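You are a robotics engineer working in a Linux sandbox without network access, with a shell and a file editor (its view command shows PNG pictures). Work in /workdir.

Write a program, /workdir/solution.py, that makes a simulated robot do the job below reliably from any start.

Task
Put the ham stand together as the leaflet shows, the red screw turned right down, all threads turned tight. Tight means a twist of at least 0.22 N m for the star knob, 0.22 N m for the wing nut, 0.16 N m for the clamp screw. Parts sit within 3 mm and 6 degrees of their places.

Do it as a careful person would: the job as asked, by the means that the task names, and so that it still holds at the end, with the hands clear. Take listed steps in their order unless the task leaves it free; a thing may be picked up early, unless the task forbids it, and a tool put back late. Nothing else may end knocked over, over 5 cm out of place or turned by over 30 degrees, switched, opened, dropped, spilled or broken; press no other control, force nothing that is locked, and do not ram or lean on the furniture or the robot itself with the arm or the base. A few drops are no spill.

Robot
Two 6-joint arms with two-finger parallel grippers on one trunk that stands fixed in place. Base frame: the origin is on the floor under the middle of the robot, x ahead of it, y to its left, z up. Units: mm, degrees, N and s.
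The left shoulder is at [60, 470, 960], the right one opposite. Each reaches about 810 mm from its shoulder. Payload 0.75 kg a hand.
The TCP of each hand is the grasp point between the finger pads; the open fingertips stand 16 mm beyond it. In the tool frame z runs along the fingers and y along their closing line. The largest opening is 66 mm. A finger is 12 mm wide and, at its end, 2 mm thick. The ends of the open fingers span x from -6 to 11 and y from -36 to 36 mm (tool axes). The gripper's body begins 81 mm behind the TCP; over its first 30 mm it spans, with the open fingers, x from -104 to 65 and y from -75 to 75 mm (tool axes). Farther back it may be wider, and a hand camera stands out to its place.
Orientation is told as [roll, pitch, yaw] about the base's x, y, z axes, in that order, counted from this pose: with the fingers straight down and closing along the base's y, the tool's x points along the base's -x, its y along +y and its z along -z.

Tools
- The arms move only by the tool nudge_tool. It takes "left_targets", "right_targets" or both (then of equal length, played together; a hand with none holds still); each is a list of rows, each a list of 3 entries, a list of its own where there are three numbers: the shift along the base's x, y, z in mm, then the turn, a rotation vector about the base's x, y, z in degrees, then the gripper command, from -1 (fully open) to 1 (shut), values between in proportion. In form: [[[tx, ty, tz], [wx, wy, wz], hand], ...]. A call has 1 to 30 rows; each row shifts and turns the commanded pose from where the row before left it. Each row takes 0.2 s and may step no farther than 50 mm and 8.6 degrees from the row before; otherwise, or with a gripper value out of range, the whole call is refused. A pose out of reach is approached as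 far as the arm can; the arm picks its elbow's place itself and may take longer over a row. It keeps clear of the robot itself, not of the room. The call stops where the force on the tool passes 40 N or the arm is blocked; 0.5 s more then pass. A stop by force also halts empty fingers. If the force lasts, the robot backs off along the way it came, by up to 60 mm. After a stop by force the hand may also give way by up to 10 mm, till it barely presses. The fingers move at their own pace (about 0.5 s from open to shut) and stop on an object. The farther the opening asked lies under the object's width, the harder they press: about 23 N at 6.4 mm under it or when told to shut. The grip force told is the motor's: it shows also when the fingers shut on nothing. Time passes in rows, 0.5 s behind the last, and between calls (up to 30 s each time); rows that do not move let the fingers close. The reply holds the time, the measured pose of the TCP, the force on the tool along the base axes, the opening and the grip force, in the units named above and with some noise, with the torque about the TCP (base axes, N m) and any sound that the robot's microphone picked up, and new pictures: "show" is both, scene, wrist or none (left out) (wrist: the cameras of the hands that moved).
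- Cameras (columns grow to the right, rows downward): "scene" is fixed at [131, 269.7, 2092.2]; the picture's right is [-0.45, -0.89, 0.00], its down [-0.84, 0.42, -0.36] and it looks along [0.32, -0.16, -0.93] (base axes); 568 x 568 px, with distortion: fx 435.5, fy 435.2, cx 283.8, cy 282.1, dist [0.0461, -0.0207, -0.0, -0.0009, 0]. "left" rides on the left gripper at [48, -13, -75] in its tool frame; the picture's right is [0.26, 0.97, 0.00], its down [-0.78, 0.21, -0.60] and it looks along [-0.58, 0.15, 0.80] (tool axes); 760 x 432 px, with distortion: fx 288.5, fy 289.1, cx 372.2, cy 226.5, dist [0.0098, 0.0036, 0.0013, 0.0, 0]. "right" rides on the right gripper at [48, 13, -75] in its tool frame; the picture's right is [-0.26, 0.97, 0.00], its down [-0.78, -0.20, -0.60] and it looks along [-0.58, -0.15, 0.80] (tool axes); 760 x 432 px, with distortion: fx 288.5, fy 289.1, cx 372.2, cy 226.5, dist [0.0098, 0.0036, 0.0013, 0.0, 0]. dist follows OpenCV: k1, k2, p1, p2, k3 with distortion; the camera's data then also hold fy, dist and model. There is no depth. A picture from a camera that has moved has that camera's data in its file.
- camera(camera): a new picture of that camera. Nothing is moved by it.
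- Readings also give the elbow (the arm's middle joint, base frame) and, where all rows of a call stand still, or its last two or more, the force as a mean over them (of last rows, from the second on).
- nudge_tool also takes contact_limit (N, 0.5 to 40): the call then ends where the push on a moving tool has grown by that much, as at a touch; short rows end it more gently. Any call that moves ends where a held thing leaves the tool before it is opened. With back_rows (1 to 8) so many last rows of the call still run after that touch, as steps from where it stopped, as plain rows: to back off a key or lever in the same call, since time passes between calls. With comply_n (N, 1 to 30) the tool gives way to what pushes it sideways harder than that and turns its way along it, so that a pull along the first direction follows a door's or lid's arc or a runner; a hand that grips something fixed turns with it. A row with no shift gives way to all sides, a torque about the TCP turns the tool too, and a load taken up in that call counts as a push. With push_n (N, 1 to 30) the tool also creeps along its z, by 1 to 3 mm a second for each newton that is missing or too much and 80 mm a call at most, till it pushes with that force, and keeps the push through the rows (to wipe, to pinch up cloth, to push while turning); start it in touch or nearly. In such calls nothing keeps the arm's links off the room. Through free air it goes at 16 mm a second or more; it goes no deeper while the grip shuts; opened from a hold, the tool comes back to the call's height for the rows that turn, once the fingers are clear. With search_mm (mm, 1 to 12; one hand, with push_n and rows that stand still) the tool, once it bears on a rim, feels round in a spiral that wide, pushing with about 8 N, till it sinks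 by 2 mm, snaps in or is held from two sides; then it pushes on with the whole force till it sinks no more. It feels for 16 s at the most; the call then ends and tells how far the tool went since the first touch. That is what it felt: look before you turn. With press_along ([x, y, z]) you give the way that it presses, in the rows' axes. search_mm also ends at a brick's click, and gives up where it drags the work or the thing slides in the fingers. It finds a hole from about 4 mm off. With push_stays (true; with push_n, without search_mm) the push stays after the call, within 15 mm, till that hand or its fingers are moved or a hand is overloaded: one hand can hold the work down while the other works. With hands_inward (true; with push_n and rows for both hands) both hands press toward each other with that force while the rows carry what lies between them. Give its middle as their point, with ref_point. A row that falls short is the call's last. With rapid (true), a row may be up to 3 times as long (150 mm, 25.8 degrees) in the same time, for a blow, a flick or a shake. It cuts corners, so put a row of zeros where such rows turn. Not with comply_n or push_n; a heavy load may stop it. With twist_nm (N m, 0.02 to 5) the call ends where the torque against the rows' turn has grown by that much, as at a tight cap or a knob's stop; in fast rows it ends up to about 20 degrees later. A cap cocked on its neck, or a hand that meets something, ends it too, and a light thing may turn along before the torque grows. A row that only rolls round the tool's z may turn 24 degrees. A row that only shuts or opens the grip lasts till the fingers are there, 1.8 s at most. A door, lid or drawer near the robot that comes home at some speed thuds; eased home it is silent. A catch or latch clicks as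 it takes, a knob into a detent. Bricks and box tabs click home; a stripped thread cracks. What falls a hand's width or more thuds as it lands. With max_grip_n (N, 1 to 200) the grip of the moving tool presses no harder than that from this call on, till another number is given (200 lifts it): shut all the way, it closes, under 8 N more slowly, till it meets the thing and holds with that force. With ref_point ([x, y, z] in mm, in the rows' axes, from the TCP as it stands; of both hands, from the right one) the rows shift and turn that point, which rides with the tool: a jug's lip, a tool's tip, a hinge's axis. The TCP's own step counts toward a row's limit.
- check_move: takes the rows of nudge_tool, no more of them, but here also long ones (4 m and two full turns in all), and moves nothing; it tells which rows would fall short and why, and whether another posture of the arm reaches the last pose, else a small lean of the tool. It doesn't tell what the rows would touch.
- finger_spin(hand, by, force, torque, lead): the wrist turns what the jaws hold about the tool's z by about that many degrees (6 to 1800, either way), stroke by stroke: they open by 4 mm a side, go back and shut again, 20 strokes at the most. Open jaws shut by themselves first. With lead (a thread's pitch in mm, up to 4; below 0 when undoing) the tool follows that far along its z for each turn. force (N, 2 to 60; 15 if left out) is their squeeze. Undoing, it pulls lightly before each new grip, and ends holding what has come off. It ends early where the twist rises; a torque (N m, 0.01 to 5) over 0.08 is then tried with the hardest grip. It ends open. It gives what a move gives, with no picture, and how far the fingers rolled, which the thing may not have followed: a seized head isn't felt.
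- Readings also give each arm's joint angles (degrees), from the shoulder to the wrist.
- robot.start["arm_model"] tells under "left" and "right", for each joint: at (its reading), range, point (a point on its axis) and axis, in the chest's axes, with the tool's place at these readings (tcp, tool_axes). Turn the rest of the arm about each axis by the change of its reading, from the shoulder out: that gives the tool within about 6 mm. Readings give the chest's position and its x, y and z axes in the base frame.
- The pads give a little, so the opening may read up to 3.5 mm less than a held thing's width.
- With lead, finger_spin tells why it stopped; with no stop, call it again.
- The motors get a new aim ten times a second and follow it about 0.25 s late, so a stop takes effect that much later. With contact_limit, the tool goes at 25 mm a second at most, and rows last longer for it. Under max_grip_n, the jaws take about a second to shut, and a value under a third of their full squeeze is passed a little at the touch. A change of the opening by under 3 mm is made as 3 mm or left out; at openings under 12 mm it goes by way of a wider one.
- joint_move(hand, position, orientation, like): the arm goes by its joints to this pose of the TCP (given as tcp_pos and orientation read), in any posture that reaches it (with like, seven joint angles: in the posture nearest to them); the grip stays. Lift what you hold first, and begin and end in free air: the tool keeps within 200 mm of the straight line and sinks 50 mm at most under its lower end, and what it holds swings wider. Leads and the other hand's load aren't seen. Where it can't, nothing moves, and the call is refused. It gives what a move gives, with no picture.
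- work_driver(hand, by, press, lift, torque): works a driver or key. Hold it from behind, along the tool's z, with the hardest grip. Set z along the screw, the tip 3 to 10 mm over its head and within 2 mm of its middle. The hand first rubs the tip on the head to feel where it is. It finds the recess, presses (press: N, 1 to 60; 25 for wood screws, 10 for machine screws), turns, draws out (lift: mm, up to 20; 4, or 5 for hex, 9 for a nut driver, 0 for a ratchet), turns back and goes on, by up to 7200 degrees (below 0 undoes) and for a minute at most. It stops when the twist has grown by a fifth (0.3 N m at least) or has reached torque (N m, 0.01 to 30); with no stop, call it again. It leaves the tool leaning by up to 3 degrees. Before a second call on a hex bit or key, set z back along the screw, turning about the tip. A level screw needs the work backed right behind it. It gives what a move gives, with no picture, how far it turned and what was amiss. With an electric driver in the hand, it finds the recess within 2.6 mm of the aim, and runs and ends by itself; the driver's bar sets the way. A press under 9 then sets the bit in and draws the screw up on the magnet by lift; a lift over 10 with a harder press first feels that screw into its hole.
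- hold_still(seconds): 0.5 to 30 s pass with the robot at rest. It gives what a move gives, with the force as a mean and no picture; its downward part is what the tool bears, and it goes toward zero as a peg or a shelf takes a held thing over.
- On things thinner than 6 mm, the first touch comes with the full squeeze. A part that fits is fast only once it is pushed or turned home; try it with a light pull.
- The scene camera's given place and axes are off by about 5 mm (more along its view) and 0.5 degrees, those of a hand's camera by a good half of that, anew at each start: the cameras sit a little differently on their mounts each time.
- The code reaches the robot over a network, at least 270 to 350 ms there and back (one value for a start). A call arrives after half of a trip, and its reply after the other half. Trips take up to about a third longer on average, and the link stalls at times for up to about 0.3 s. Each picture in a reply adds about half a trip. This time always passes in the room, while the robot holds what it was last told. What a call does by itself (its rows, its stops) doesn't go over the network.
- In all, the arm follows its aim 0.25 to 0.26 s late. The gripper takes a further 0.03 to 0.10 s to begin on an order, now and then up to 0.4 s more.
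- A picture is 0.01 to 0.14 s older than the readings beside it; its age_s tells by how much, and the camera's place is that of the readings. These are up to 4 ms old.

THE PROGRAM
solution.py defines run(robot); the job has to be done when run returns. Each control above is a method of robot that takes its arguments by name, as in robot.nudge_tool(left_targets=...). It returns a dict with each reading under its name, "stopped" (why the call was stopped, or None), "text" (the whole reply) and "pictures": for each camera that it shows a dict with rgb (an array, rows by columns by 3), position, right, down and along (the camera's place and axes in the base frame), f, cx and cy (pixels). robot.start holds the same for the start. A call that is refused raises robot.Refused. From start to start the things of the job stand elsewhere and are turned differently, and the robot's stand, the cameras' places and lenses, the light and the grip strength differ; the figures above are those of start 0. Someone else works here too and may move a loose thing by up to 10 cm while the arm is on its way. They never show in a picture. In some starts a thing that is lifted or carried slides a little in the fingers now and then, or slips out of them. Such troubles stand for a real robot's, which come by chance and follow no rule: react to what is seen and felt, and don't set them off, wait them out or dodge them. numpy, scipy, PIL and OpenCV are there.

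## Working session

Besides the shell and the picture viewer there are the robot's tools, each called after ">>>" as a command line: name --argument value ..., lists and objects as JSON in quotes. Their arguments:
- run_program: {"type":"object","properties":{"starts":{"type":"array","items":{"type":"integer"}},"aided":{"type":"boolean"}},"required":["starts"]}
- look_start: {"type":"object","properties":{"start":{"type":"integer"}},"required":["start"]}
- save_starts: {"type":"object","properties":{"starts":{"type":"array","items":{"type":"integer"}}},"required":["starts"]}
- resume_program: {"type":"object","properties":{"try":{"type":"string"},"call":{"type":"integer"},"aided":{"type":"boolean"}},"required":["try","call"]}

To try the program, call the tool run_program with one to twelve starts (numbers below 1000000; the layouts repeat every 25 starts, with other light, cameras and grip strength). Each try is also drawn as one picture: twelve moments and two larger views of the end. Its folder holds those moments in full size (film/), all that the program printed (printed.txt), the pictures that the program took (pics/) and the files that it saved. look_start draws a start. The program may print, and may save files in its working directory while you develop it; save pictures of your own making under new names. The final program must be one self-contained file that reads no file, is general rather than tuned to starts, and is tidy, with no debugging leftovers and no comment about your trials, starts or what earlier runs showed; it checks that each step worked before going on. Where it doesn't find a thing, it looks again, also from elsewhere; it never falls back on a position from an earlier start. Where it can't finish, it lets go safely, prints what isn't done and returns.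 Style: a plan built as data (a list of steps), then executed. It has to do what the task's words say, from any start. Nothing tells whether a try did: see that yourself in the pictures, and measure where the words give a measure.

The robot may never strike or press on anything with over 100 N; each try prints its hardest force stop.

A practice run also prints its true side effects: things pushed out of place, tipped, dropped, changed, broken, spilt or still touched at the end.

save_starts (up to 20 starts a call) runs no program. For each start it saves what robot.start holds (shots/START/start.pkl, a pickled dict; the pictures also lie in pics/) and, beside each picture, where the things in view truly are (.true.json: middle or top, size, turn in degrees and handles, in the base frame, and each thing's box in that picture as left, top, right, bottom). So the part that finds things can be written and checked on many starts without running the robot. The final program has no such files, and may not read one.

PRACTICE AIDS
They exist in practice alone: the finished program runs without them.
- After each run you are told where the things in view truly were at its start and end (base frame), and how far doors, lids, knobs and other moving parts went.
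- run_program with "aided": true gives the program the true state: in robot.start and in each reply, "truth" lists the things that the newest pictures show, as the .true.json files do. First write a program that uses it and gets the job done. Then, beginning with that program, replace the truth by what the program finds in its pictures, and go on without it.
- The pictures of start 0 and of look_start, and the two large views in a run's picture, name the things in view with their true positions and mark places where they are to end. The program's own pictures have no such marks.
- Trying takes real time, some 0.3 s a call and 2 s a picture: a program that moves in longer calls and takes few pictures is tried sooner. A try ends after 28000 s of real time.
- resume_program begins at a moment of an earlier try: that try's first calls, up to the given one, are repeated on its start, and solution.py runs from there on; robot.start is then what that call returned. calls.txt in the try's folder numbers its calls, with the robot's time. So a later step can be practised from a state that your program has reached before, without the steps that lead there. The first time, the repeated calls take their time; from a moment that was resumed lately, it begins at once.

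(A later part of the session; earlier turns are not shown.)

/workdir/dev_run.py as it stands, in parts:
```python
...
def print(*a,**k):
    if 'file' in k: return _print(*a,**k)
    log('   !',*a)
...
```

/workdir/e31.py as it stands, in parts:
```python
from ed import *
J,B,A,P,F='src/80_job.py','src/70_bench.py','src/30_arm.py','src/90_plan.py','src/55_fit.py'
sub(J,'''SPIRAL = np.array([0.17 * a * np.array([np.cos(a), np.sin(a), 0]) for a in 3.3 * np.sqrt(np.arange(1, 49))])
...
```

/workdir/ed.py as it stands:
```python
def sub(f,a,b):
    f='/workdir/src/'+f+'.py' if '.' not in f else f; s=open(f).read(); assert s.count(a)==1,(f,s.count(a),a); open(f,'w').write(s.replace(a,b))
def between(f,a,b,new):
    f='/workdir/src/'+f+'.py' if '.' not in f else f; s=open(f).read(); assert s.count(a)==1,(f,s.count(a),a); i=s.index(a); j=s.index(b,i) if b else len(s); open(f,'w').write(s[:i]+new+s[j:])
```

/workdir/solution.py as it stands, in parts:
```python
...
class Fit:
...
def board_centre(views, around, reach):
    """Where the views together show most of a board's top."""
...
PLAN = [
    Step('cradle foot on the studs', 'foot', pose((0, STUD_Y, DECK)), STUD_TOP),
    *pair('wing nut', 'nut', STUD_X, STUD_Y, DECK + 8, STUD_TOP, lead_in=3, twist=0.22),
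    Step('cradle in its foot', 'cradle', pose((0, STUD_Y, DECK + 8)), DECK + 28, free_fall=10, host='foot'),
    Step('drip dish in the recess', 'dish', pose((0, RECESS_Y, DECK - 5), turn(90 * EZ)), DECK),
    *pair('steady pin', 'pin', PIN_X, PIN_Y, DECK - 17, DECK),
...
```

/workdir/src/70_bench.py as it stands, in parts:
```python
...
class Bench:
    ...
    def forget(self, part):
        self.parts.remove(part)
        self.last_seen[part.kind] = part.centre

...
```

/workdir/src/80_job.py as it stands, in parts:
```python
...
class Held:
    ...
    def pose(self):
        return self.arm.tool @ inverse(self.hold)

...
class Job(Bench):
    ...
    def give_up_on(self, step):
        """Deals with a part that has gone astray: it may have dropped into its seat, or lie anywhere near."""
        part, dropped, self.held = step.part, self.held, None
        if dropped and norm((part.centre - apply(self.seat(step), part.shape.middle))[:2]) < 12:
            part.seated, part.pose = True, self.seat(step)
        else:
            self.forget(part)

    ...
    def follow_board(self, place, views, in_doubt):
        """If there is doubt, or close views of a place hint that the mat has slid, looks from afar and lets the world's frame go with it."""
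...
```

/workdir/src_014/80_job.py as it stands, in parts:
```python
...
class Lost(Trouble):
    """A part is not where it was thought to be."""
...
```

>>> run_program --starts '[400,401,402,403,404,405,406,407,408,409]'

```text
start 400: the program ran to its end; ended at 3280 s after 1638 calls; force stops 0; side effects: none; picture: runs/030_start400/film.png
truly, at the start (base frame, mm): column foot ring middle [497.0, 578.0, 905.0], turned 91.0 degrees; turned column middle [617.0, 285.0, 948.0], turned 126.0 degrees; spacer sleeve middle [484.0, 469.0, 923.0], turned -98.0 degrees; steady pin middle [593.0, -270.0, 946.0], turned -90.0 degrees; column foot ring middle [434.0, 319.0, 913.0], turned -81.0 degrees; turned column middle [674.0, 504.0, 940.0], turned -53.0 degrees; spacer sleeve middle [675.0, 368.0, 915.0], turned 122.0 degrees; steady pin middle [593.0, -325.0, 946.0], turned -90.0 degrees; notched yoke middle [526.0, 305.0, 922.0], turned -90.0 degrees; clamp bar middle [526.0, 470.0, 921.0], turned -90.0 degrees; cradle foot middle [521.0, -310.0, 929.0], turned -90.0 degrees; ham cradle middle [453.0, -494.0, 936.0], turned 56.0 degrees; drip dish middle [707.0, -522.0, 909.0], turned 92.0 degrees; star knob middle [609.0, 547.0, 921.0], turned 161.0 degrees; wing nut middle [408.0, -354.0, 908.0], turned 51.0 degrees; star knob middle [436.0, 429.0, 921.0], turned -96.0 degrees
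truly, at the end (base frame, mm): column foot ring middle [478.0, 156.0, 938.0], turned -22.0 degrees; turned column middle [574.0, 156.0, 983.0], turned 130.0 degrees; spacer sleeve middle [478.0, 156.0, 1066.0], turned -150.0 degrees; steady pin middle [471.0, -60.0, 947.0], turned -64.0 degrees; column foot ring middle [573.0, 156.0, 938.0], turned 151.0 degrees; turned column middle [478.0, 156.0, 983.0], turned -66.0 degrees; spacer sleeve middle [573.0, 156.0, 1066.0], turned 52.0 degrees; steady pin middle [581.0, -60.0, 947.0], turned -151.0 degrees; notched yoke middle [525.0, 157.0, 1037.0], turned 0.0 degrees; clamp bar middle [526.0, 156.0, 1087.0], turned -180.0 degrees; cradle foot middle [525.0, -144.0, 947.0], turned 179.0 degrees; ham cradle middle [525.0, -144.0, 969.0], turned -1.0 degrees; drip dish middle [526.0, 37.0, 937.0], turned -90.0 degrees; star knob middle [610.0, 548.0, 921.0], turned 161.0 degrees; wing nut middle [482.0, -144.0, 951.0], turned -43.0 degrees; star knob middle [573.0, 156.0, 1106.0], turned 105.0 degrees
cradle foot on the studs: in place
far wing nut: it stands a twist of 0.62 N m
far wing nut: in place
near wing nut: it stands a twist of 0.53 N m
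near wing nut: in place
cradle in its foot: the part is not where it was
cradle in its foot: in place
drip dish in the recess: in place
far steady pin: in place
near steady pin: stopped in row 4 (right hand): the held thing left the tool; the commanded pose is now the measured one
near steady pin: the part has slipped out of the fingers
near steady pin: in place
far foot ring: in place
near foot ring: in place
far column: in place
near column: in place
yoke on the columns: in place
far spacer sleeve: in place
near spacer sleeve: in place
clamp bar: in place
Giving up: the time is up
Not done: far star knob, near star knob, red clamp screw, cradle in its foot, drip dish in the recess, far steady pin, near steady pin

start 401: the program ran to its end; ended at 3208 s after 1485 calls; force stops 0; side effects: none; picture: runs/030_start401/film.png
truly, at the start (base frame, mm): column foot ring middle [356.0, 562.0, 909.0], turned 151.0 degrees; turned column middle [620.0, 258.0, 940.0], turned 11.0 degrees; spacer sleeve middle [413.0, 572.0, 915.0], turned 160.0 degrees; steady pin middle [543.0, -270.0, 946.0], turned -90.0 degrees; column foot ring middle [555.0, 531.0, 913.0], turned 69.0 degrees; turned column middle [561.0, 402.0, 948.0], turned -87.0 degrees; spacer sleeve middle [373.0, 334.0, 923.0], turned 34.0 degrees; steady pin middle [543.0, -325.0, 946.0], turned -90.0 degrees; notched yoke middle [476.0, 305.0, 922.0], turned -90.0 degrees; clamp bar middle [541.0, 501.0, 914.0], turned -25.0 degrees; cradle foot middle [434.0, -372.0, 926.0], turned 11.0 degrees; ham cradle middle [570.0, -532.0, 936.0], turned -35.0 degrees; drip dish middle [445.0, -561.0, 915.0], turned 169.0 degrees; star knob middle [543.0, 295.0, 921.0], turned -11.0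 degrees; wing nut middle [375.0, -241.0, 916.0], turned -87.0 degrees; star knob middle [404.0, 244.0, 921.0], turned -144.0 degrees
truly, at the end (base frame, mm): column foot ring middle [521.0, 156.0, 938.0], turned -19.0 degrees; turned column middle [425.0, 155.0, 983.0], turned 69.0 degrees; steady pin middle [419.0, -61.0, 947.0], turned -133.0 degrees; column foot ring middle [425.0, 156.0, 938.0], turned 173.0 degrees; turned column middle [522.0, 156.0, 983.0], turned -97.0 degrees; spacer sleeve middle [521.0, 156.0, 1066.0], turned -76.0 degrees; steady pin middle [529.0, -61.0, 947.0], turned -151.0 degrees; notched yoke middle [473.0, 156.0, 1037.0], turned 0.0 degrees; clamp bar middle [473.0, 156.0, 1087.0], turned 0.0 degrees; cradle foot middle [474.0, -143.0, 947.0], turned 0.0 degrees; ham cradle middle [474.0, -143.0, 969.0], turned 2.0 degrees; drip dish middle [474.0, 37.0, 937.0], turned -90.0 degrees; star knob middle [425.0, 156.0, 1106.0], turned -9.0 degrees; star knob middle [521.0, 156.0, 1106.0], turned -111.0 degrees; wing nut middle [430.0, -144.0, 951.0], turned 130.0 degrees; clamp screw middle [473.0, 156.0, 1095.0], turned -116.0 degrees
cradle foot on the studs: in place
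far wing nut: it stands a twist of 0.49 N m
far wing nut: in place
near wing nut: it stands a twist of 0.49 N m
near wing nut: in place
cradle in its foot: in place
drip dish in the recess: in place
far steady pin: in place
near steady pin: in place
far foot ring: in place
near foot ring: a sleeve beside it seems to have been moved
near foot ring: in place
far column: in place
near column: in place
yoke on the columns: in place
far spacer sleeve: in place
near spacer sleeve: in place
clamp bar: in place
far star knob: it stands a twist of 0.51 N m
far star knob: in place
near star knob: it stands a twist of 0.53 N m
near star knob: in place
Giving up: the time is up
Not done: red clamp screw, cradle in its foot, drip dish in the recess, far steady pin, near steady pin

start 402: the program ran to its end; ended at 3090 s after 1478 calls; force stops 0; side effects: none; picture: runs/030_start402/film.png
truly, at the start (base frame, mm): column foot ring middle [552.0, 543.0, 905.0], turned 64.0 degrees; turned column middle [555.0, 370.0, 940.0], turned 35.0 degrees; spacer sleeve middle [581.0, 477.0, 915.0], turned 100.0 degrees; steady pin middle [493.0, -170.0, 946.0], turned -90.0 degrees; column foot ring middle [359.0, 499.0, 913.0], turned 69.0 degrees; turned column middle [315.0, 588.0, 948.0], turned 48.0 degrees; spacer sleeve middle [471.0, 508.0, 923.0], turned 127.0 degrees; steady pin middle [493.0, -225.0, 946.0], turned -90.0 degrees; notched yoke middle [426.0, 405.0, 922.0], turned -90.0 degrees; clamp bar middle [435.0, 657.0, 911.0], turned 0.0 degrees; cradle foot middle [421.0, -210.0, 929.0], turned -90.0 degrees; ham cradle middle [646.0, -334.0, 928.0], turned -86.0 degrees; drip dish middle [358.0, -440.0, 917.0], turned 160.0 degrees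; star knob middle [486.0, 342.0, 921.0], turned 139.0 degrees; wing nut middle [300.0, -93.0, 907.0], turned -97.0 degrees; star knob middle [550.0, 610.0, 913.0], turned -129.0 degrees
truly, at the end (base frame, mm): column foot ring middle [377.0, 256.0, 938.0], turned 67.0 degrees; turned column middle [377.0, 256.0, 983.0], turned 127.0 degrees; spacer sleeve middle [473.0, 255.0, 1066.0], turned 9.0 degrees; steady pin middle [369.0, 39.0, 947.0], turned -72.0 degrees; column foot ring middle [473.0, 255.0, 938.0], turned -68.0 degrees; turned column middle [472.0, 256.0, 983.0], turned 38.0 degrees; spacer sleeve middle [377.0, 255.0, 1066.0], turned 132.0 degrees; steady pin middle [479.0, 39.0, 947.0], turned -70.0 degrees; notched yoke middle [424.0, 256.0, 1037.0], turned 0.0 degrees; clamp bar middle [425.0, 256.0, 1087.0], turned 179.0 degrees; cradle foot middle [423.0, -43.0, 947.0], turned 180.0 degrees; ham cradle middle [423.0, -43.0, 969.0], turned 2.0 degrees; drip dish middle [423.0, 135.0, 937.0], turned -90.0 degrees; star knob middle [472.0, 256.0, 1108.0], turned 134.0 degrees; wing nut middle [468.0, -44.0, 951.0], turned -4.0 degrees; star knob middle [550.0, 610.0, 913.0], turned -129.0 degrees
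cradle foot on the studs: in place
far wing nut: it stands a twist of 0.62 N m
far wing nut: in place
near wing nut: it stands a twist of 0.53 N m
near wing nut: in place
cradle in its foot: in place
drip dish in the recess: in place
far steady pin: in place
near steady pin: in place
far foot ring: in place
near foot ring: in place
far column: in place
near column: in place
yoke on the columns: stopped in row 15 (left hand): the held thing left the tool; the commanded pose is now the measured one
yoke on the columns: the part has slipped out of the fingers
yoke on the columns: in place
far spacer sleeve: in place
near spacer sleeve: in place
clamp bar: in place
Giving up: the time is up
Not done: far star knob, near star knob, red clamp screw, cradle in its foot, drip dish in the recess, far steady pin, near steady pin

start 403: the program ran to its end; ended at 3332 s after 1456 calls; force stops 0; side effects: none; picture: runs/030_start403/film.png
truly, at the start (base frame, mm): column foot ring middle [360.0, 420.0, 912.0], turned -126.0 degrees; turned column middle [417.0, 394.0, 948.0], turned 93.0 degrees; spacer sleeve middle [350.0, 517.0, 915.0], turned -76.0 degrees; steady pin middle [543.0, -220.0, 946.0], turned -90.0 degrees; column foot ring middle [618.0, 316.0, 905.0], turned -95.0 degrees; turned column middle [638.0, 436.0, 925.0], turned -49.0 degrees; spacer sleeve middle [523.0, 349.0, 923.0], turned 102.0 degrees; steady pin middle [543.0, -275.0, 946.0], turned -90.0 degrees; notched yoke middle [476.0, 355.0, 922.0], turned -90.0 degrees; clamp bar middle [469.0, 612.0, 912.0], turned 163.0 degrees; cradle foot middle [471.0, -260.0, 929.0], turned -90.0 degrees; ham cradle middle [729.0, -359.0, 928.0], turned -121.0 degrees;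 drip dish middle [474.0, -474.0, 917.0], turned 92.0 degrees; star knob middle [557.0, 506.0, 921.0], turned 122.0 degrees; wing nut middle [356.0, -99.0, 908.0], turned 35.0 degrees; star knob middle [405.0, 343.0, 921.0], turned -52.0 degrees
truly, at the end (base frame, mm): column foot ring middle [522.0, 206.0, 938.0], turned 116.0 degrees; turned column middle [523.0, 205.0, 983.0], turned -52.0 degrees; spacer sleeve middle [523.0, 206.0, 1066.0], turned 53.0 degrees; steady pin middle [420.0, -12.0, 947.0], turned -76.0 degrees; column foot ring middle [427.0, 206.0, 938.0], turned -113.0 degrees; turned column middle [427.0, 205.0, 983.0], turned -8.0 degrees; spacer sleeve middle [427.0, 205.0, 1066.0], turned -175.0 degrees; steady pin middle [529.0, -11.0, 947.0], turned -135.0 degrees; notched yoke middle [475.0, 205.0, 1037.0], turned 0.0 degrees; clamp bar middle [475.0, 206.0, 1087.0], turned 0.0 degrees; cradle foot middle [474.0, -94.0, 947.0], turned 179.0 degrees; ham cradle middle [474.0, -94.0, 969.0], turned -1.0 degrees; drip dish middle [475.0, 86.0, 937.0], turned 90.0 degrees; star knob middle [427.0, 205.0, 1106.0], turned 95.0 degrees; wing nut middle [431.0, -95.0, 951.0], turned 18.0 degrees; star knob middle [523.0, 205.0, 1106.0], turned 9.0 degrees
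cradle foot on the studs: in place
far wing nut: it stands a twist of 0.52 N m
far wing nut: in place
near wing nut: it stands a twist of 0.49 N m
near wing nut: in place
cradle in its foot: the part is not where it was
cradle in its foot: in place
drip dish in the recess: in place
far steady pin: in place
near steady pin: in place
far foot ring: in place
near foot ring: in place
far column: in place
near column: in place
yoke on the columns: in place
far spacer sleeve: in place
near spacer sleeve: in place
clamp bar: in place
far star knob: it stands a twist of 0.51 N m
far star knob: in place
near star knob: it stands a twist of 0.55 N m
near star knob: in place
Giving up: the time is up
Not done: red clamp screw, cradle in its foot, drip dish in the recess, far steady pin, near steady pin

start 404: the program crashed; ended at 2483 s after 1187 calls; force stops 0; side effects: none; picture: runs/030_start404/film.png
truly, at the start (base frame, mm): column foot ring middle [462.0, 519.0, 909.0], turned 88.0 degrees; turned column middle [480.0, 447.0, 948.0], turned 6.0 degrees; spacer sleeve middle [527.0, 325.0, 923.0], turned -112.0 degrees; steady pin middle [493.0, -320.0, 946.0], turned -90.0 degrees; column foot ring middle [364.0, 250.0, 913.0], turned 52.0 degrees; turned column middle [529.0, 125.0, 948.0], turned 100.0 degrees; spacer sleeve middle [603.0, 183.0, 915.0], turned 96.0 degrees; steady pin middle [493.0, -375.0, 946.0], turned -90.0 degrees; notched yoke middle [426.0, 255.0, 922.0], turned -90.0 degrees; clamp bar middle [550.0, 490.0, 908.0], turned -76.0 degrees; cradle foot middle [421.0, -360.0, 929.0], turned -90.0 degrees; ham cradle middle [571.0, -601.0, 928.0], turned 51.0 degrees; drip dish middle [387.0, -486.0, 917.0],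 turned -15.0 degrees; star knob middle [429.0, 372.0, 921.0], turned -77.0 degrees; wing nut middle [299.0, -340.0, 907.0], turned -105.0 degrees; star knob middle [324.0, 558.0, 916.0], turned 175.0 degrees
truly, at the end (base frame, mm): column foot ring middle [472.0, 105.0, 938.0], turned -6.0 degrees; turned column middle [376.0, 105.0, 983.0], turned 11.0 degrees; spacer sleeve middle [472.0, 105.0, 1066.0], turned -112.0 degrees; steady pin middle [369.0, -111.0, 947.0], turned -132.0 degrees; column foot ring middle [376.0, 106.0, 938.0], turned 70.0 degrees; turned column middle [473.0, 105.0, 983.0], turned 114.0 degrees; spacer sleeve middle [377.0, 106.0, 1066.0], turned 134.0 degrees; steady pin middle [478.0, -112.0, 947.0], turned -167.0 degrees; notched yoke middle [424.0, 105.0, 1037.0], turned 0.0 degrees; clamp bar middle [424.0, 106.0, 1087.0], turned 0.0 degrees; cradle foot middle [424.0, -194.0, 947.0], turned 180.0 degrees; ham cradle middle [424.0, -194.0, 969.0], turned 0.0 degrees; drip dish middle [424.0, -13.0, 937.0], turned -90.0 degrees; star knob middle [430.0, 373.0, 921.0], turned -77.0 degrees; wing nut middle [467.0, -195.0, 951.0], turned 130.0 degrees; star knob middle [324.0, 558.0, 916.0], turned 175.0 degrees
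cradle foot on the studs: in place
far wing nut: the part is not where it was
far wing nut: it stands a twist of 1.07 N m
far wing nut: in place
near wing nut: it stands a twist of 0.59 N m
near wing nut: in place
cradle in its foot: in place
drip dish in the recess: in place
far steady pin: stopped in row 5 (right hand): the held thing left the tool; the commanded pose is now the measured one
far steady pin: the part has slipped out of the fingers
far steady pin: in place
near steady pin: in place
far foot ring: stopped in row 5 (left hand): the held thing left the tool; the commanded pose is now the measured one
far foot ring: the part has slipped out of the fingers
far foot ring: the part is not where it was
far foot ring: in place
near foot ring: in place
far column: in place
near column: in place
yoke on the columns: in place
far spacer sleeve: in place
near spacer sleeve: in place
clamp bar: in place
far star knob: the board is not in sight
Traceback (most recent call last):
  File "solution.py", line 2308, in do
    views = self.study_seat(step, in_doubt=knocks > 0)
  File "solution.py", line 2349, in study_seat
    self.follow_board(step.seat[:3, 3], views, in_doubt)
    ~~~~~~~~~~~~~~~~~^^^^^^^^^^^^^^^^^^^^^^^^^^^^^^^^^^^
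  File "solution.py", line 2363, in follow_board
    guesses = [np.eye(4), far.pose, pose(board_centre(wide + views, np.zeros(3), 60))]
                                         ~~~~~~~~~~~~^^^^^^^^^^^^^^^^^^^^^^^^^^^^^^^
  File "solution.py", line 1625, in board_centre
    raise Lost('the board is not in sight')
<run_path>.Lost: the board is not in sight

During handling of the above exception, another exception occurred:

Traceback (most recent call last):
  File "solution.py", line 2605, in run
    job.do(left[0])
    ~~~~~~^^^^^^^^^
  File "solution.py", line 2329, in do
    self.give_up_on(step)
    ~~~~~~~~~~~~~~~^^^^^^
  File "solution.py", line 2340, in give_up_on
    self.forget(part)
    ~~~~~~~~~~~^^^^^^
  File "solution.py", line 1806, in forget
    self.parts.remove(part)
    ~~~~~~~~~~~~~~~~~^^^^^^
ValueError: list.remove(x): x not in list

start 405: the program ran to its end; ended at 3705 s after 1621 calls; force stops 0; side effects: ham screw on the floor; picture: runs/030_start405/film.png
truly, at the start (base frame, mm): column foot ring middle [351.0, 652.0, 912.0], turned -135.0 degrees; turned column middle [319.0, 263.0, 948.0], turned 1.0 degrees; spacer sleeve middle [298.0, 536.0, 915.0], turned -83.0 degrees; steady pin middle [493.0, -170.0, 946.0], turned -90.0 degrees; column foot ring middle [351.0, 365.0, 913.0], turned 32.0 degrees; turned column middle [495.0, 648.0, 948.0], turned -109.0 degrees; spacer sleeve middle [555.0, 584.0, 915.0], turned 54.0 degrees; steady pin middle [493.0, -225.0, 946.0], turned -90.0 degrees; notched yoke middle [426.0, 405.0, 922.0], turned -90.0 degrees; clamp bar middle [396.0, 567.0, 919.0], turned -58.0 degrees; cradle foot middle [421.0, -210.0, 929.0], turned -90.0 degrees; ham cradle middle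 [500.0, -484.0, 919.0], turned 36.0 degrees; drip dish middle [368.0, -348.0, 917.0], turned 74.0 degrees; star knob middle [566.0, 480.0, 913.0], turned 17.0 degrees; wing nut middle [527.0, -343.0, 916.0], turned -152.0 degrees; star knob middle [497.0, 486.0, 921.0], turned -88.0 degrees
truly, at the end (base frame, mm): column foot ring middle [463.0, 257.0, 938.0], turned 23.0 degrees; turned column middle [463.0, 257.0, 983.0], turned -110.0 degrees; spacer sleeve middle [367.0, 259.0, 1066.0], turned 14.0 degrees; steady pin middle [356.0, 42.0, 947.0], turned -80.0 degrees; column foot ring middle [366.0, 259.0, 938.0], turned -39.0 degrees; turned column middle [367.0, 258.0, 983.0], turned 173.0 degrees; spacer sleeve middle [463.0, 256.0, 1066.0], turned 6.0 degrees; steady pin middle [465.0, 39.0, 947.0], turned -142.0 degrees; notched yoke middle [416.0, 258.0, 1037.0], turned -1.0 degrees; clamp bar middle [415.0, 258.0, 1087.0], turned 179.0 degrees; cradle foot middle [409.0, -42.0, 947.0], turned 179.0 degrees; ham cradle middle [409.0, -41.0, 969.0], turned -1.0 degrees; drip dish middle [412.0, 137.0, 937.0], turned -91.0 degrees; star knob middle [367.0, 259.0, 1106.0], turned -59.0 degrees; wing nut middle [364.0, -42.0, 951.0], turned 156.0 degrees; star knob middle [463.0, 256.0, 1106.0], turned -71.0 degrees
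cradle foot on the studs: in place
far wing nut: the stand has slid
far wing nut: it stands a twist of 0.69 N m
far wing nut: in place
near wing nut: stopped in row 18 (right hand): the held thing left the tool; the commanded pose is now the measured one
near wing nut: the part has slipped out of the fingers
near wing nut: a screw beside it seems to have been moved
near wing nut: it stands a twist of 0.52 N m
near wing nut: in place
cradle in its foot: in place
drip dish in the recess: in place
far steady pin: in place
near steady pin: in place
far foot ring: in place
near foot ring: in place
far column: in place
near column: a sleeve beside it seems to have been moved
near column: in place
yoke on the columns: stopped in row 9 (left hand): the held thing left the tool; the commanded pose is now the measured one
yoke on the columns: the part has slipped out of the fingers
yoke on the columns: in place
far spacer sleeve: in place
near spacer sleeve: in place
clamp bar: in place
far star knob: it stands a twist of 0.56 N m
far star knob: in place
near star knob: it stands a twist of 0.53 N m
near star knob: in place
Giving up: the time is up
Not done: red clamp screw, cradle in its foot, drip dish in the recess, far steady pin, near steady pin

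start 406: the program ran to its end; ended at 3133 s after 1492 calls; force stops 0; side effects: none; picture: runs/030_start406/film.png
truly, at the start (base frame, mm): column foot ring middle [341.0, 352.0, 913.0], turned 135.0 degrees; turned column middle [580.0, 574.0, 922.0], turned -94.0 degrees; spacer sleeve middle [583.0, 498.0, 915.0], turned 169.0 degrees; steady pin middle [493.0, -170.0, 946.0], turned -90.0 degrees; column foot ring middle [345.0, 565.0, 913.0], turned 169.0 degrees; turned column middle [559.0, 378.0, 940.0], turned 144.0 degrees; spacer sleeve middle [328.0, 628.0, 923.0], turned 86.0 degrees; steady pin middle [493.0, -225.0, 946.0], turned -90.0 degrees; notched yoke middle [436.0, 454.0, 922.0], turned 34.0 degrees; clamp bar middle [402.0, 642.0, 916.0], turned 101.0 degrees; cradle foot middle [421.0, -210.0, 929.0], turned -90.0 degrees; ham cradle middle [549.0, -442.0, 928.0], turned 149.0 degrees; drip dish middle [355.0, -419.0, 917.0], turned 79.0 degrees; star knob middle [473.0, 616.0, 921.0], turned 68.0 degrees; wing nut middle [305.0, -213.0, 908.0], turned 23.0 degrees; star knob middle [337.0, 493.0, 921.0], turned 61.0 degrees
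truly, at the end (base frame, mm): column foot ring middle [472.0, 255.0, 938.0], turned 114.0 degrees; turned column middle [376.0, 256.0, 983.0], turned -97.0 degrees; steady pin middle [368.0, 39.0, 947.0], turned -59.0 degrees; column foot ring middle [375.0, 255.0, 938.0], turned 2.0 degrees; turned column middle [472.0, 256.0, 983.0], turned 129.0 degrees; spacer sleeve middle [471.0, 255.0, 1066.0], turned 38.0 degrees; steady pin middle [478.0, 38.0, 947.0], turned -141.0 degrees; notched yoke middle [425.0, 255.0, 1037.0], turned 180.0 degrees; clamp bar middle [423.0, 256.0, 1087.0], turned 0.0 degrees; cradle foot middle [422.0, -43.0, 947.0], turned 180.0 degrees; ham cradle middle [423.0, -43.0, 969.0], turned -179.0 degrees; drip dish middle [423.0, 136.0, 937.0], turned -90.0 degrees; star knob middle [473.0, 617.0, 921.0], turned 68.0 degrees; star knob middle [472.0, 255.0, 1108.0], turned 143.0 degrees; wing nut middle [379.0, -44.0, 951.0], turned 151.0 degrees; clamp screw middle [368.0, -214.0, 921.0], turned -13.0 degrees
cradle foot on the studs: in place
far wing nut: the part keeps shifting in the fingers
far wing nut: it stands a twist of 0.49 N m
far wing nut: in place
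near wing nut: it stands a twist of 0.51 N m
near wing nut: in place
cradle in its foot: in place
drip dish in the recess: in place
far steady pin: in place
near steady pin: in place
far foot ring: in place
near foot ring: in place
far column: in place
near column: in place
yoke on the columns: in place
far spacer sleeve: in place
near spacer sleeve: in place
clamp bar: in place
Giving up: the time is up
Not done: far star knob, near star knob, red clamp screw, cradle in its foot, drip dish in the recess, far steady pin, near steady pin

start 407: the program ran to its end; ended at 1017 s after 531 calls; force stops 0; side effects: ham rose2 on the floor; picture: runs/030_start407/film.png
truly, at the start (base frame, mm): column foot ring middle [508.0, 320.0, 913.0], turned -90.0 degrees; turned column middle [678.0, 287.0, 948.0], turned -167.0 degrees; spacer sleeve middle [530.0, 412.0, 923.0], turned 50.0 degrees; steady pin middle [643.0, -220.0, 946.0], turned -90.0 degrees; column foot ring middle [456.0, 411.0, 911.0], turned -170.0 degrees; turned column middle [707.0, 472.0, 940.0], turned -118.0 degrees; spacer sleeve middle [700.0, 414.0, 908.0], turned -83.0 degrees; steady pin middle [643.0, -275.0, 946.0], turned -90.0 degrees; notched yoke middle [576.0, 355.0, 922.0], turned -90.0 degrees; clamp bar middle [505.0, 617.0, 911.0], turned -14.0 degrees; cradle foot middle [571.0, -260.0, 929.0], turned -90.0 degrees; ham cradle middle [641.0, -434.0, 936.0], turned -90.0 degrees; drip dish middle [508.0, -453.0, 917.0], turned 38.0 degrees; star knob middle [508.0, 460.0, 921.0], turned -90.0 degrees; wing nut middle [510.0, -271.0, 916.0], turned 22.0 degrees; star knob middle [542.0, 518.0, 921.0], turned 139.0 degrees
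truly, at the end (base frame, mm): column foot ring middle [471.0, 369.0, 913.0], turned -93.0 degrees; turned column middle [638.0, 326.0, 948.0], turned -171.0 degrees; spacer sleeve middle [498.0, 460.0, 923.0], turned 47.0 degrees; steady pin middle [574.0, -177.0, 946.0], turned -95.0 degrees; turned column middle [707.0, 472.0, 940.0], turned -118.0 degrees; spacer sleeve middle [700.0, 414.0, 908.0], turned -83.0 degrees; steady pin middle [571.0, -233.0, 946.0], turned -93.0 degrees; notched yoke middle [541.0, 400.0, 922.0], turned -93.0 degrees; clamp bar middle [501.0, 673.0, 909.0], turned -4.0 degrees; cradle foot middle [510.0, -48.0, 947.0], turned 177.0 degrees; ham cradle middle [559.0, -391.0, 936.0], turned -93.0 degrees; drip dish middle [430.0, -404.0, 917.0], turned 35.0 degrees; star knob middle [479.0, 509.0, 921.0], turned -93.0 degrees; wing nut middle [554.0, -51.0, 958.0], turned 41.0 degrees; star knob middle [516.0, 565.0, 921.0], turned 136.0 degrees; wing nut middle [719.0, -379.0, 908.0], turned 92.0 degrees
cradle foot on the studs: in place
far wing nut: there is no way to take hold of the part
far wing nut: there is no way to take hold of the part
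far wing nut: there is no way to take hold of the part
far wing nut: there is no way to take hold of the part
far wing nut: the stand has slid
far wing nut: stopped in row 5 (right hand): the arm was blocked (hand on something outside); the commanded pose is now the measured one
far wing nut: it is not to be seen on its thread
far wing nut: it is not to be seen on its thread
far wing nut: stopped in row 8 (right hand): the arm was blocked; the commanded pose is now the measured one
far wing nut: the stand has slid
far wing nut: the stand has slid
far wing nut: stopped in row 8 (right hand): the arm was blocked; the commanded pose is now the measured one
Giving up: the arm keeps running into something
Not done: far wing nut, near wing nut, cradle in its foot, drip dish in the recess, far steady pin, near steady pin, far foot ring, near foot ring, far column, near column, yoke on the columns, far spacer sleeve, near spacer sleeve, clamp bar, far star knob, near star knob, red clamp screw

start 408: the program ran to its end; ended at 3202 s after 1458 calls; force stops 0; side effects: none; picture: runs/030_start408/film.png
truly, at the start (base frame, mm): column foot ring middle [408.0, 270.0, 913.0], turned -90.0 degrees; turned column middle [626.0, 359.0, 940.0], turned -56.0 degrees; spacer sleeve middle [631.0, 283.0, 915.0], turned 132.0 degrees; steady pin middle [543.0, -270.0, 946.0], turned -90.0 degrees; column foot ring middle [607.0, 489.0, 905.0], turned 104.0 degrees; turned column middle [666.0, 99.0, 940.0], turned 91.0 degrees; spacer sleeve middle [430.0, 497.0, 923.0], turned -103.0 degrees; steady pin middle [543.0, -325.0, 946.0], turned -90.0 degrees; notched yoke middle [476.0, 305.0, 922.0], turned -90.0 degrees; clamp bar middle [476.0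, 470.0, 921.0], turned -90.0 degrees; cradle foot middle [471.0, -310.0, 929.0], turned -90.0 degrees; ham cradle middle [516.0, -501.0, 936.0], turned 116.0 degrees; drip dish middle [376.0, -433.0, 917.0], turned 85.0 degrees; star knob middle [548.0, 539.0, 921.0], turned 131.0 degrees; wing nut middle [356.0, -332.0, 908.0], turned 145.0 degrees; star knob middle [486.0, 579.0, 913.0], turned -62.0 degrees
truly, at the end (base frame, mm): column foot ring middle [522.0, 156.0, 938.0], turned 155.0 degrees; turned column middle [522.0, 156.0, 983.0], turned -89.0 degrees; steady pin middle [420.0, -61.0, 947.0], turned -71.0 degrees; column foot ring middle [426.0, 156.0, 938.0], turned 122.0 degrees; turned column middle [426.0, 155.0, 983.0], turned 84.0 degrees; spacer sleeve middle [523.0, 156.0, 1066.0], turned -163.0 degrees; steady pin middle [529.0, -61.0, 947.0], turned -80.0 degrees; notched yoke middle [475.0, 156.0, 1037.0], turned 0.0 degrees; clamp bar middle [475.0, 157.0, 1087.0], turned -180.0 degrees; cradle foot middle [474.0, -144.0, 947.0], turned 179.0 degrees; ham cradle middle [474.0, -144.0, 969.0], turned -180.0 degrees; drip dish middle [475.0, 36.0, 937.0], turned 90.0 degrees; star knob middle [522.0, 156.0, 1106.0], turned 4.0 degrees; wing nut middle [430.0, -144.0, 951.0], turned 46.0 degrees; star knob middle [426.0, 156.0, 1106.0], turned 107.0 degrees; clamp screw middle [475.0, 157.0, 1094.0], turned -52.0 degrees
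cradle foot on the studs: in place
far wing nut: it stands a twist of 0.56 N m
far wing nut: in place
near wing nut: the part is not where it was
near wing nut: it stands a twist of 0.53 N m
near wing nut: in place
cradle in its foot: in place
drip dish in the recess: in place
far steady pin: in place
near steady pin: in place
far foot ring: in place
near foot ring: in place
far column: in place
near column: in place
yoke on the columns: in place
far spacer sleeve: in place
near spacer sleeve: in place
clamp bar: in place
far star knob: it stands a twist of 0.61 N m
far star knob: in place
near star knob: it stands a twist of 0.58 N m
near star knob: in place
Giving up: the time is up
Not done: red clamp screw, cradle in its foot, drip dish in the recess, far steady pin, near steady pin

start 409: the program ran to its end; ended at 3213 s after 1386 calls; force stops 0; side effects: none; picture: runs/030_start409/film.png
truly, at the start (base frame, mm): column foot ring middle [571.0, 381.0, 905.0], turned 148.0 degrees; turned column middle [552.0, 544.0, 940.0], turned -42.0 degrees; spacer sleeve middle [501.0, 516.0, 923.0], turned -50.0 degrees; steady pin middle [493.0, -270.0, 946.0], turned -90.0 degrees; column foot ring middle [326.0, 238.0, 913.0], turned -110.0 degrees; turned column middle [480.0, 303.0, 948.0], turned 147.0 degrees; spacer sleeve middle [296.0, 541.0, 915.0], turned 131.0 degrees; steady pin middle [493.0, -325.0, 946.0], turned -90.0 degrees; notched yoke middle [426.0, 305.0, 922.0], turned -90.0 degrees; clamp bar middle [503.0, 426.0, 914.0], turned 125.0 degrees; cradle foot middle [421.0, -310.0, 929.0], turned -90.0 degrees; ham cradle middle [560.0, -555.0, 928.0], turned -180.0 degrees; drip dish middle [352.0, -488.0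, 917.0], turned 44.0 degrees; star knob middle [367.0, 340.0, 921.0], turned 45.0 degrees; wing nut middle [360.0, -224.0, 916.0], turned -171.0 degrees; star knob middle [331.0, 471.0, 921.0], turned -117.0 degrees
truly, at the end (base frame, mm): column foot ring middle [375.0, 155.0, 938.0], turned -145.0 degrees; turned column middle [376.0, 154.0, 983.0], turned -109.0 degrees; spacer sleeve middle [472.0, 155.0, 1066.0], turned 175.0 degrees; steady pin middle [368.0, -63.0, 947.0], turned -70.0 degrees; column foot ring middle [471.0, 154.0, 938.0], turned 145.0 degrees; turned column middle [472.0, 153.0, 983.0], turned 127.0 degrees; spacer sleeve middle [376.0, 154.0, 1066.0], turned -66.0 degrees; steady pin middle [478.0, -63.0, 947.0], turned -151.0 degrees; notched yoke middle [424.0, 154.0, 1037.0], turned 179.0 degrees; clamp bar middle [424.0, 155.0, 1087.0], turned 0.0 degrees; cradle foot middle [422.0, -146.0, 947.0], turned 179.0 degrees; ham cradle middle [422.0, -146.0, 969.0], turned 178.0 degrees; drip dish middle [423.0, 33.0, 937.0], turned 90.0 degrees; star knob middle [472.0, 154.0, 1106.0], turned -88.0 degrees; star knob middle [376.0, 154.0, 1106.0], turned 77.0 degrees; wing nut middle [379.0, -146.0, 951.0], turned 145.0 degrees
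cradle foot on the studs: in place
far wing nut: it stands a twist of 0.49 N m
far wing nut: in place
near wing nut: the part is not where it was
near wing nut: it stands a twist of 0.82 N m
near wing nut: in place
cradle in its foot: in place
drip dish in the recess: in place
far steady pin: in place
near steady pin: in place
far foot ring: in place
near foot ring: in place
far column: in place
near column: in place
yoke on the columns: in place
far spacer sleeve: in place
near spacer sleeve: in place
clamp bar: in place
far star knob: it stands a twist of 0.61 N m
far star knob: in place
near star knob: it stands a twist of 0.52 N m
near star knob: in place
Giving up: the time is up
Not done: red clamp screw, cradle in its foot, drip dish in the recess, far steady pin, near steady pin
```

```bash
cd /workdir && cp solution.py ran_030.py && cp final_27000.py solution.py && diff ran_030.py solution.py; for d in runs/030_start*; do echo "== $d"; grep -v ": in place" $d/printed.txt | cut -c1-170 | tail -22; echo "steps in place: $(grep -c ': in place' $d/printed.txt)"; done
```

```text
1596c1596
< TIME_LIMIT = 7050      # s of real time, after which the hands are taken away
---
> TIME_LIMIT = 27000      # s of real time, after which the hands are taken away
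== runs/030_start400
far wing nut: it stands a twist of 0.62 N m
near wing nut: it stands a twist of 0.53 N m
cradle in its foot: the part is not where it was
near steady pin: stopped in row 4 (right hand): the held thing left the tool; the commanded pose is now the measured one
near steady pin: the part has slipped out of the fingers
Giving up: the time is up
Not done: far star knob, near star knob, red clamp screw, cradle in its foot, drip dish in the recess, far steady pin, near steady pin
steps in place: 15
== runs/030_start401
far wing nut: it stands a twist of 0.49 N m
near wing nut: it stands a twist of 0.49 N m
near foot ring: a sleeve beside it seems to have been moved
far star knob: it stands a twist of 0.51 N m
near star knob: it stands a twist of 0.53 N m
Giving up: the time is up
Not done: red clamp screw, cradle in its foot, drip dish in the recess, far steady pin, near steady pin
steps in place: 17
== runs/030_start402
far wing nut: it stands a twist of 0.62 N m
near wing nut: it stands a twist of 0.53 N m
yoke on the columns: stopped in row 15 (left hand): the held thing left the tool; the commanded pose is now the measured one
yoke on the columns: the part has slipped out of the fingers
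Giving up: the time is up
Not done: far star knob, near star knob, red clamp screw, cradle in its foot, drip dish in the recess, far steady pin, near steady pin
steps in place: 15
== runs/030_start403
far wing nut: it stands a twist of 0.52 N m
near wing nut: it stands a twist of 0.49 N m
cradle in its foot: the part is not where it was
far star knob: it stands a twist of 0.51 N m
near star knob: it stands a twist of 0.55 N m
Giving up: the time is up
Not done: red clamp screw, cradle in its foot, drip dish in the recess, far steady pin, near steady pin
steps in place: 17
== runs/030_start404
<run_path>.Lost: the board is not in sight

During handling of the above exception, another exception occurred:

Traceback (most recent call last):
  File "solution.py", line 2605, in run
    job.do(left[0])
    ~~~~~~^^^^^^^^^
  File "solution.py", line 2329, in do
    self.give_up_on(step)
    ~~~~~~~~~~~~~~~^^^^^^
  File "solution.py", line 2340, in give_up_on
    self.forget(part)
    ~~~~~~~~~~~^^^^^^
  File "solution.py", line 1806, in forget
    self.parts.remove(part)
    ~~~~~~~~~~~~~~~~~^^^^^^
ValueError: list.remove(x): x not in list
steps in place: 15
== runs/030_start405
far wing nut: the stand has slid
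far wing nut: it stands a twist of 0.69 N m
near wing nut: stopped in row 18 (right hand): the held thing left the tool; the commanded pose is now the measured one
near wing nut: the part has slipped out of the fingers
near wing nut: a screw beside it seems to have been moved
near wing nut: it stands a twist of 0.52 N m
near column: a sleeve beside it seems to have been moved
yoke on the columns: stopped in row 9 (left hand): the held thing left the tool; the commanded pose is now the measured one
yoke on the columns: the part has slipped out of the fingers
far star knob: it stands a twist of 0.56 N m
near star knob: it stands a twist of 0.53 N m
Giving up: the time is up
Not done: red clamp screw, cradle in its foot, drip dish in the recess, far steady pin, near steady pin
steps in place: 17
== runs/030_start406
far wing nut: the part keeps shifting in the fingers
far wing nut: it stands a twist of 0.49 N m
near wing nut: it stands a twist of 0.51 N m
Giving up: the time is up
Not done: far star knob, near star knob, red clamp screw, cradle in its foot, drip dish in the recess, far steady pin, near steady pin
steps in place: 15
== runs/030_start407
far wing nut: there is no way to take hold of the part
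far wing nut: there is no way to take hold of the part
far wing nut: there is no way to take hold of the part
far wing nut: there is no way to take hold of the part
far wing nut: the stand has slid
far wing nut: stopped in row 5 (right hand): the arm was blocked (hand on something outside); the commanded pose is now the measured one
far wing nut: it is not to be seen on its thread
far wing nut: it is not to be seen on its thread
far wing nut: stopped in row 8 (right hand): the arm was blocked; the commanded pose is now the measured one
far wing nut: the stand has slid
far wing nut: the stand has slid
far wing nut: stopped in row 8 (right hand): the arm was blocked; the commanded pose is now the measured one
Giving up: the arm keeps running into something
Not done: far wing nut, near wing nut, cradle in its foot, drip dish in the recess, far steady pin, near steady pin, far foot ring, near foot ring, far column, near colum
steps in place: 1
== runs/030_start408
far wing nut: it stands a twist of 0.56 N m
near wing nut: the part is not where it was
near wing nut: it stands a twist of 0.53 N m
far star knob: it stands a twist of 0.61 N m
near star knob: it stands a twist of 0.58 N m
Giving up: the time is up
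Not done: red clamp screw, cradle in its foot, drip dish in the recess, far steady pin, near steady pin
steps in place: 17
== runs/030_start409
far wing nut: it stands a twist of 0.49 N m
near wing nut: the part is not where it was
near wing nut: it stands a twist of 0.82 N m
far star knob: it stands a twist of 0.61 N m
near star knob: it stands a twist of 0.52 N m
Giving up: the time is up
Not done: red clamp screw, cradle in its foot, drip dish in the recess, far steady pin, near steady pin
steps in place: 17
```

```bash
cd /workdir && python - <<'EOF'
from ed import *
J='src/80_job.py'
sub(J,'''            guesses = [np.eye(4), far.pose, pose(board_centre(wide + views, np.zeros(3), 60))]
''','''            try:
                guesses = [np.eye(4), far.pose, pose(board_centre(wide + views, np.zeros(3), 60))]
            except Lost:
                return
''')
sub(J,'''        else:
            self.forget(part)
''','''        elif part in self.parts:
            self.forget(part)
''')
EOF
python build.py 'src/*.py' >/dev/null && diff ran_030.py solution.py; timeout 20 python - <<'EOF'
import solution as S, numpy as np, types
j=S.Job.__new__(S.Job); j.parts=[]; j.give_up_on(S.PLAN[15]); print('give_up_on without a part: ok')
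j.fit_board=lambda *a,**k:S.Fit(np.eye(4),0,0); j.looks_at=lambda *a,**k:[]
def lost(*a): raise S.Lost('x')
S.board_centre=lost; j.follow_board(np.zeros(3),[types.SimpleNamespace(arm=None)],True); print('board out of sight: ok', S.TIME_LIMIT)
EOF
grep -cE "open\(|pickle|truth" solution.py
```

```text
1596c1596
< TIME_LIMIT = 7050      # s of real time, after which the hands are taken away
---
> TIME_LIMIT = 27000      # s of real time, after which the hands are taken away
2339c2339
<         else:
---
>         elif part in self.parts:
2363c2363,2366
<             guesses = [np.eye(4), far.pose, pose(board_centre(wide + views, np.zeros(3), 60))]
---
>             try:
>                 guesses = [np.eye(4), far.pose, pose(board_centre(wide + views, np.zeros(3), 60))]
>             except Lost:
>                 return
give_up_on without a part: ok
board out of sight: ok 27000
1
```

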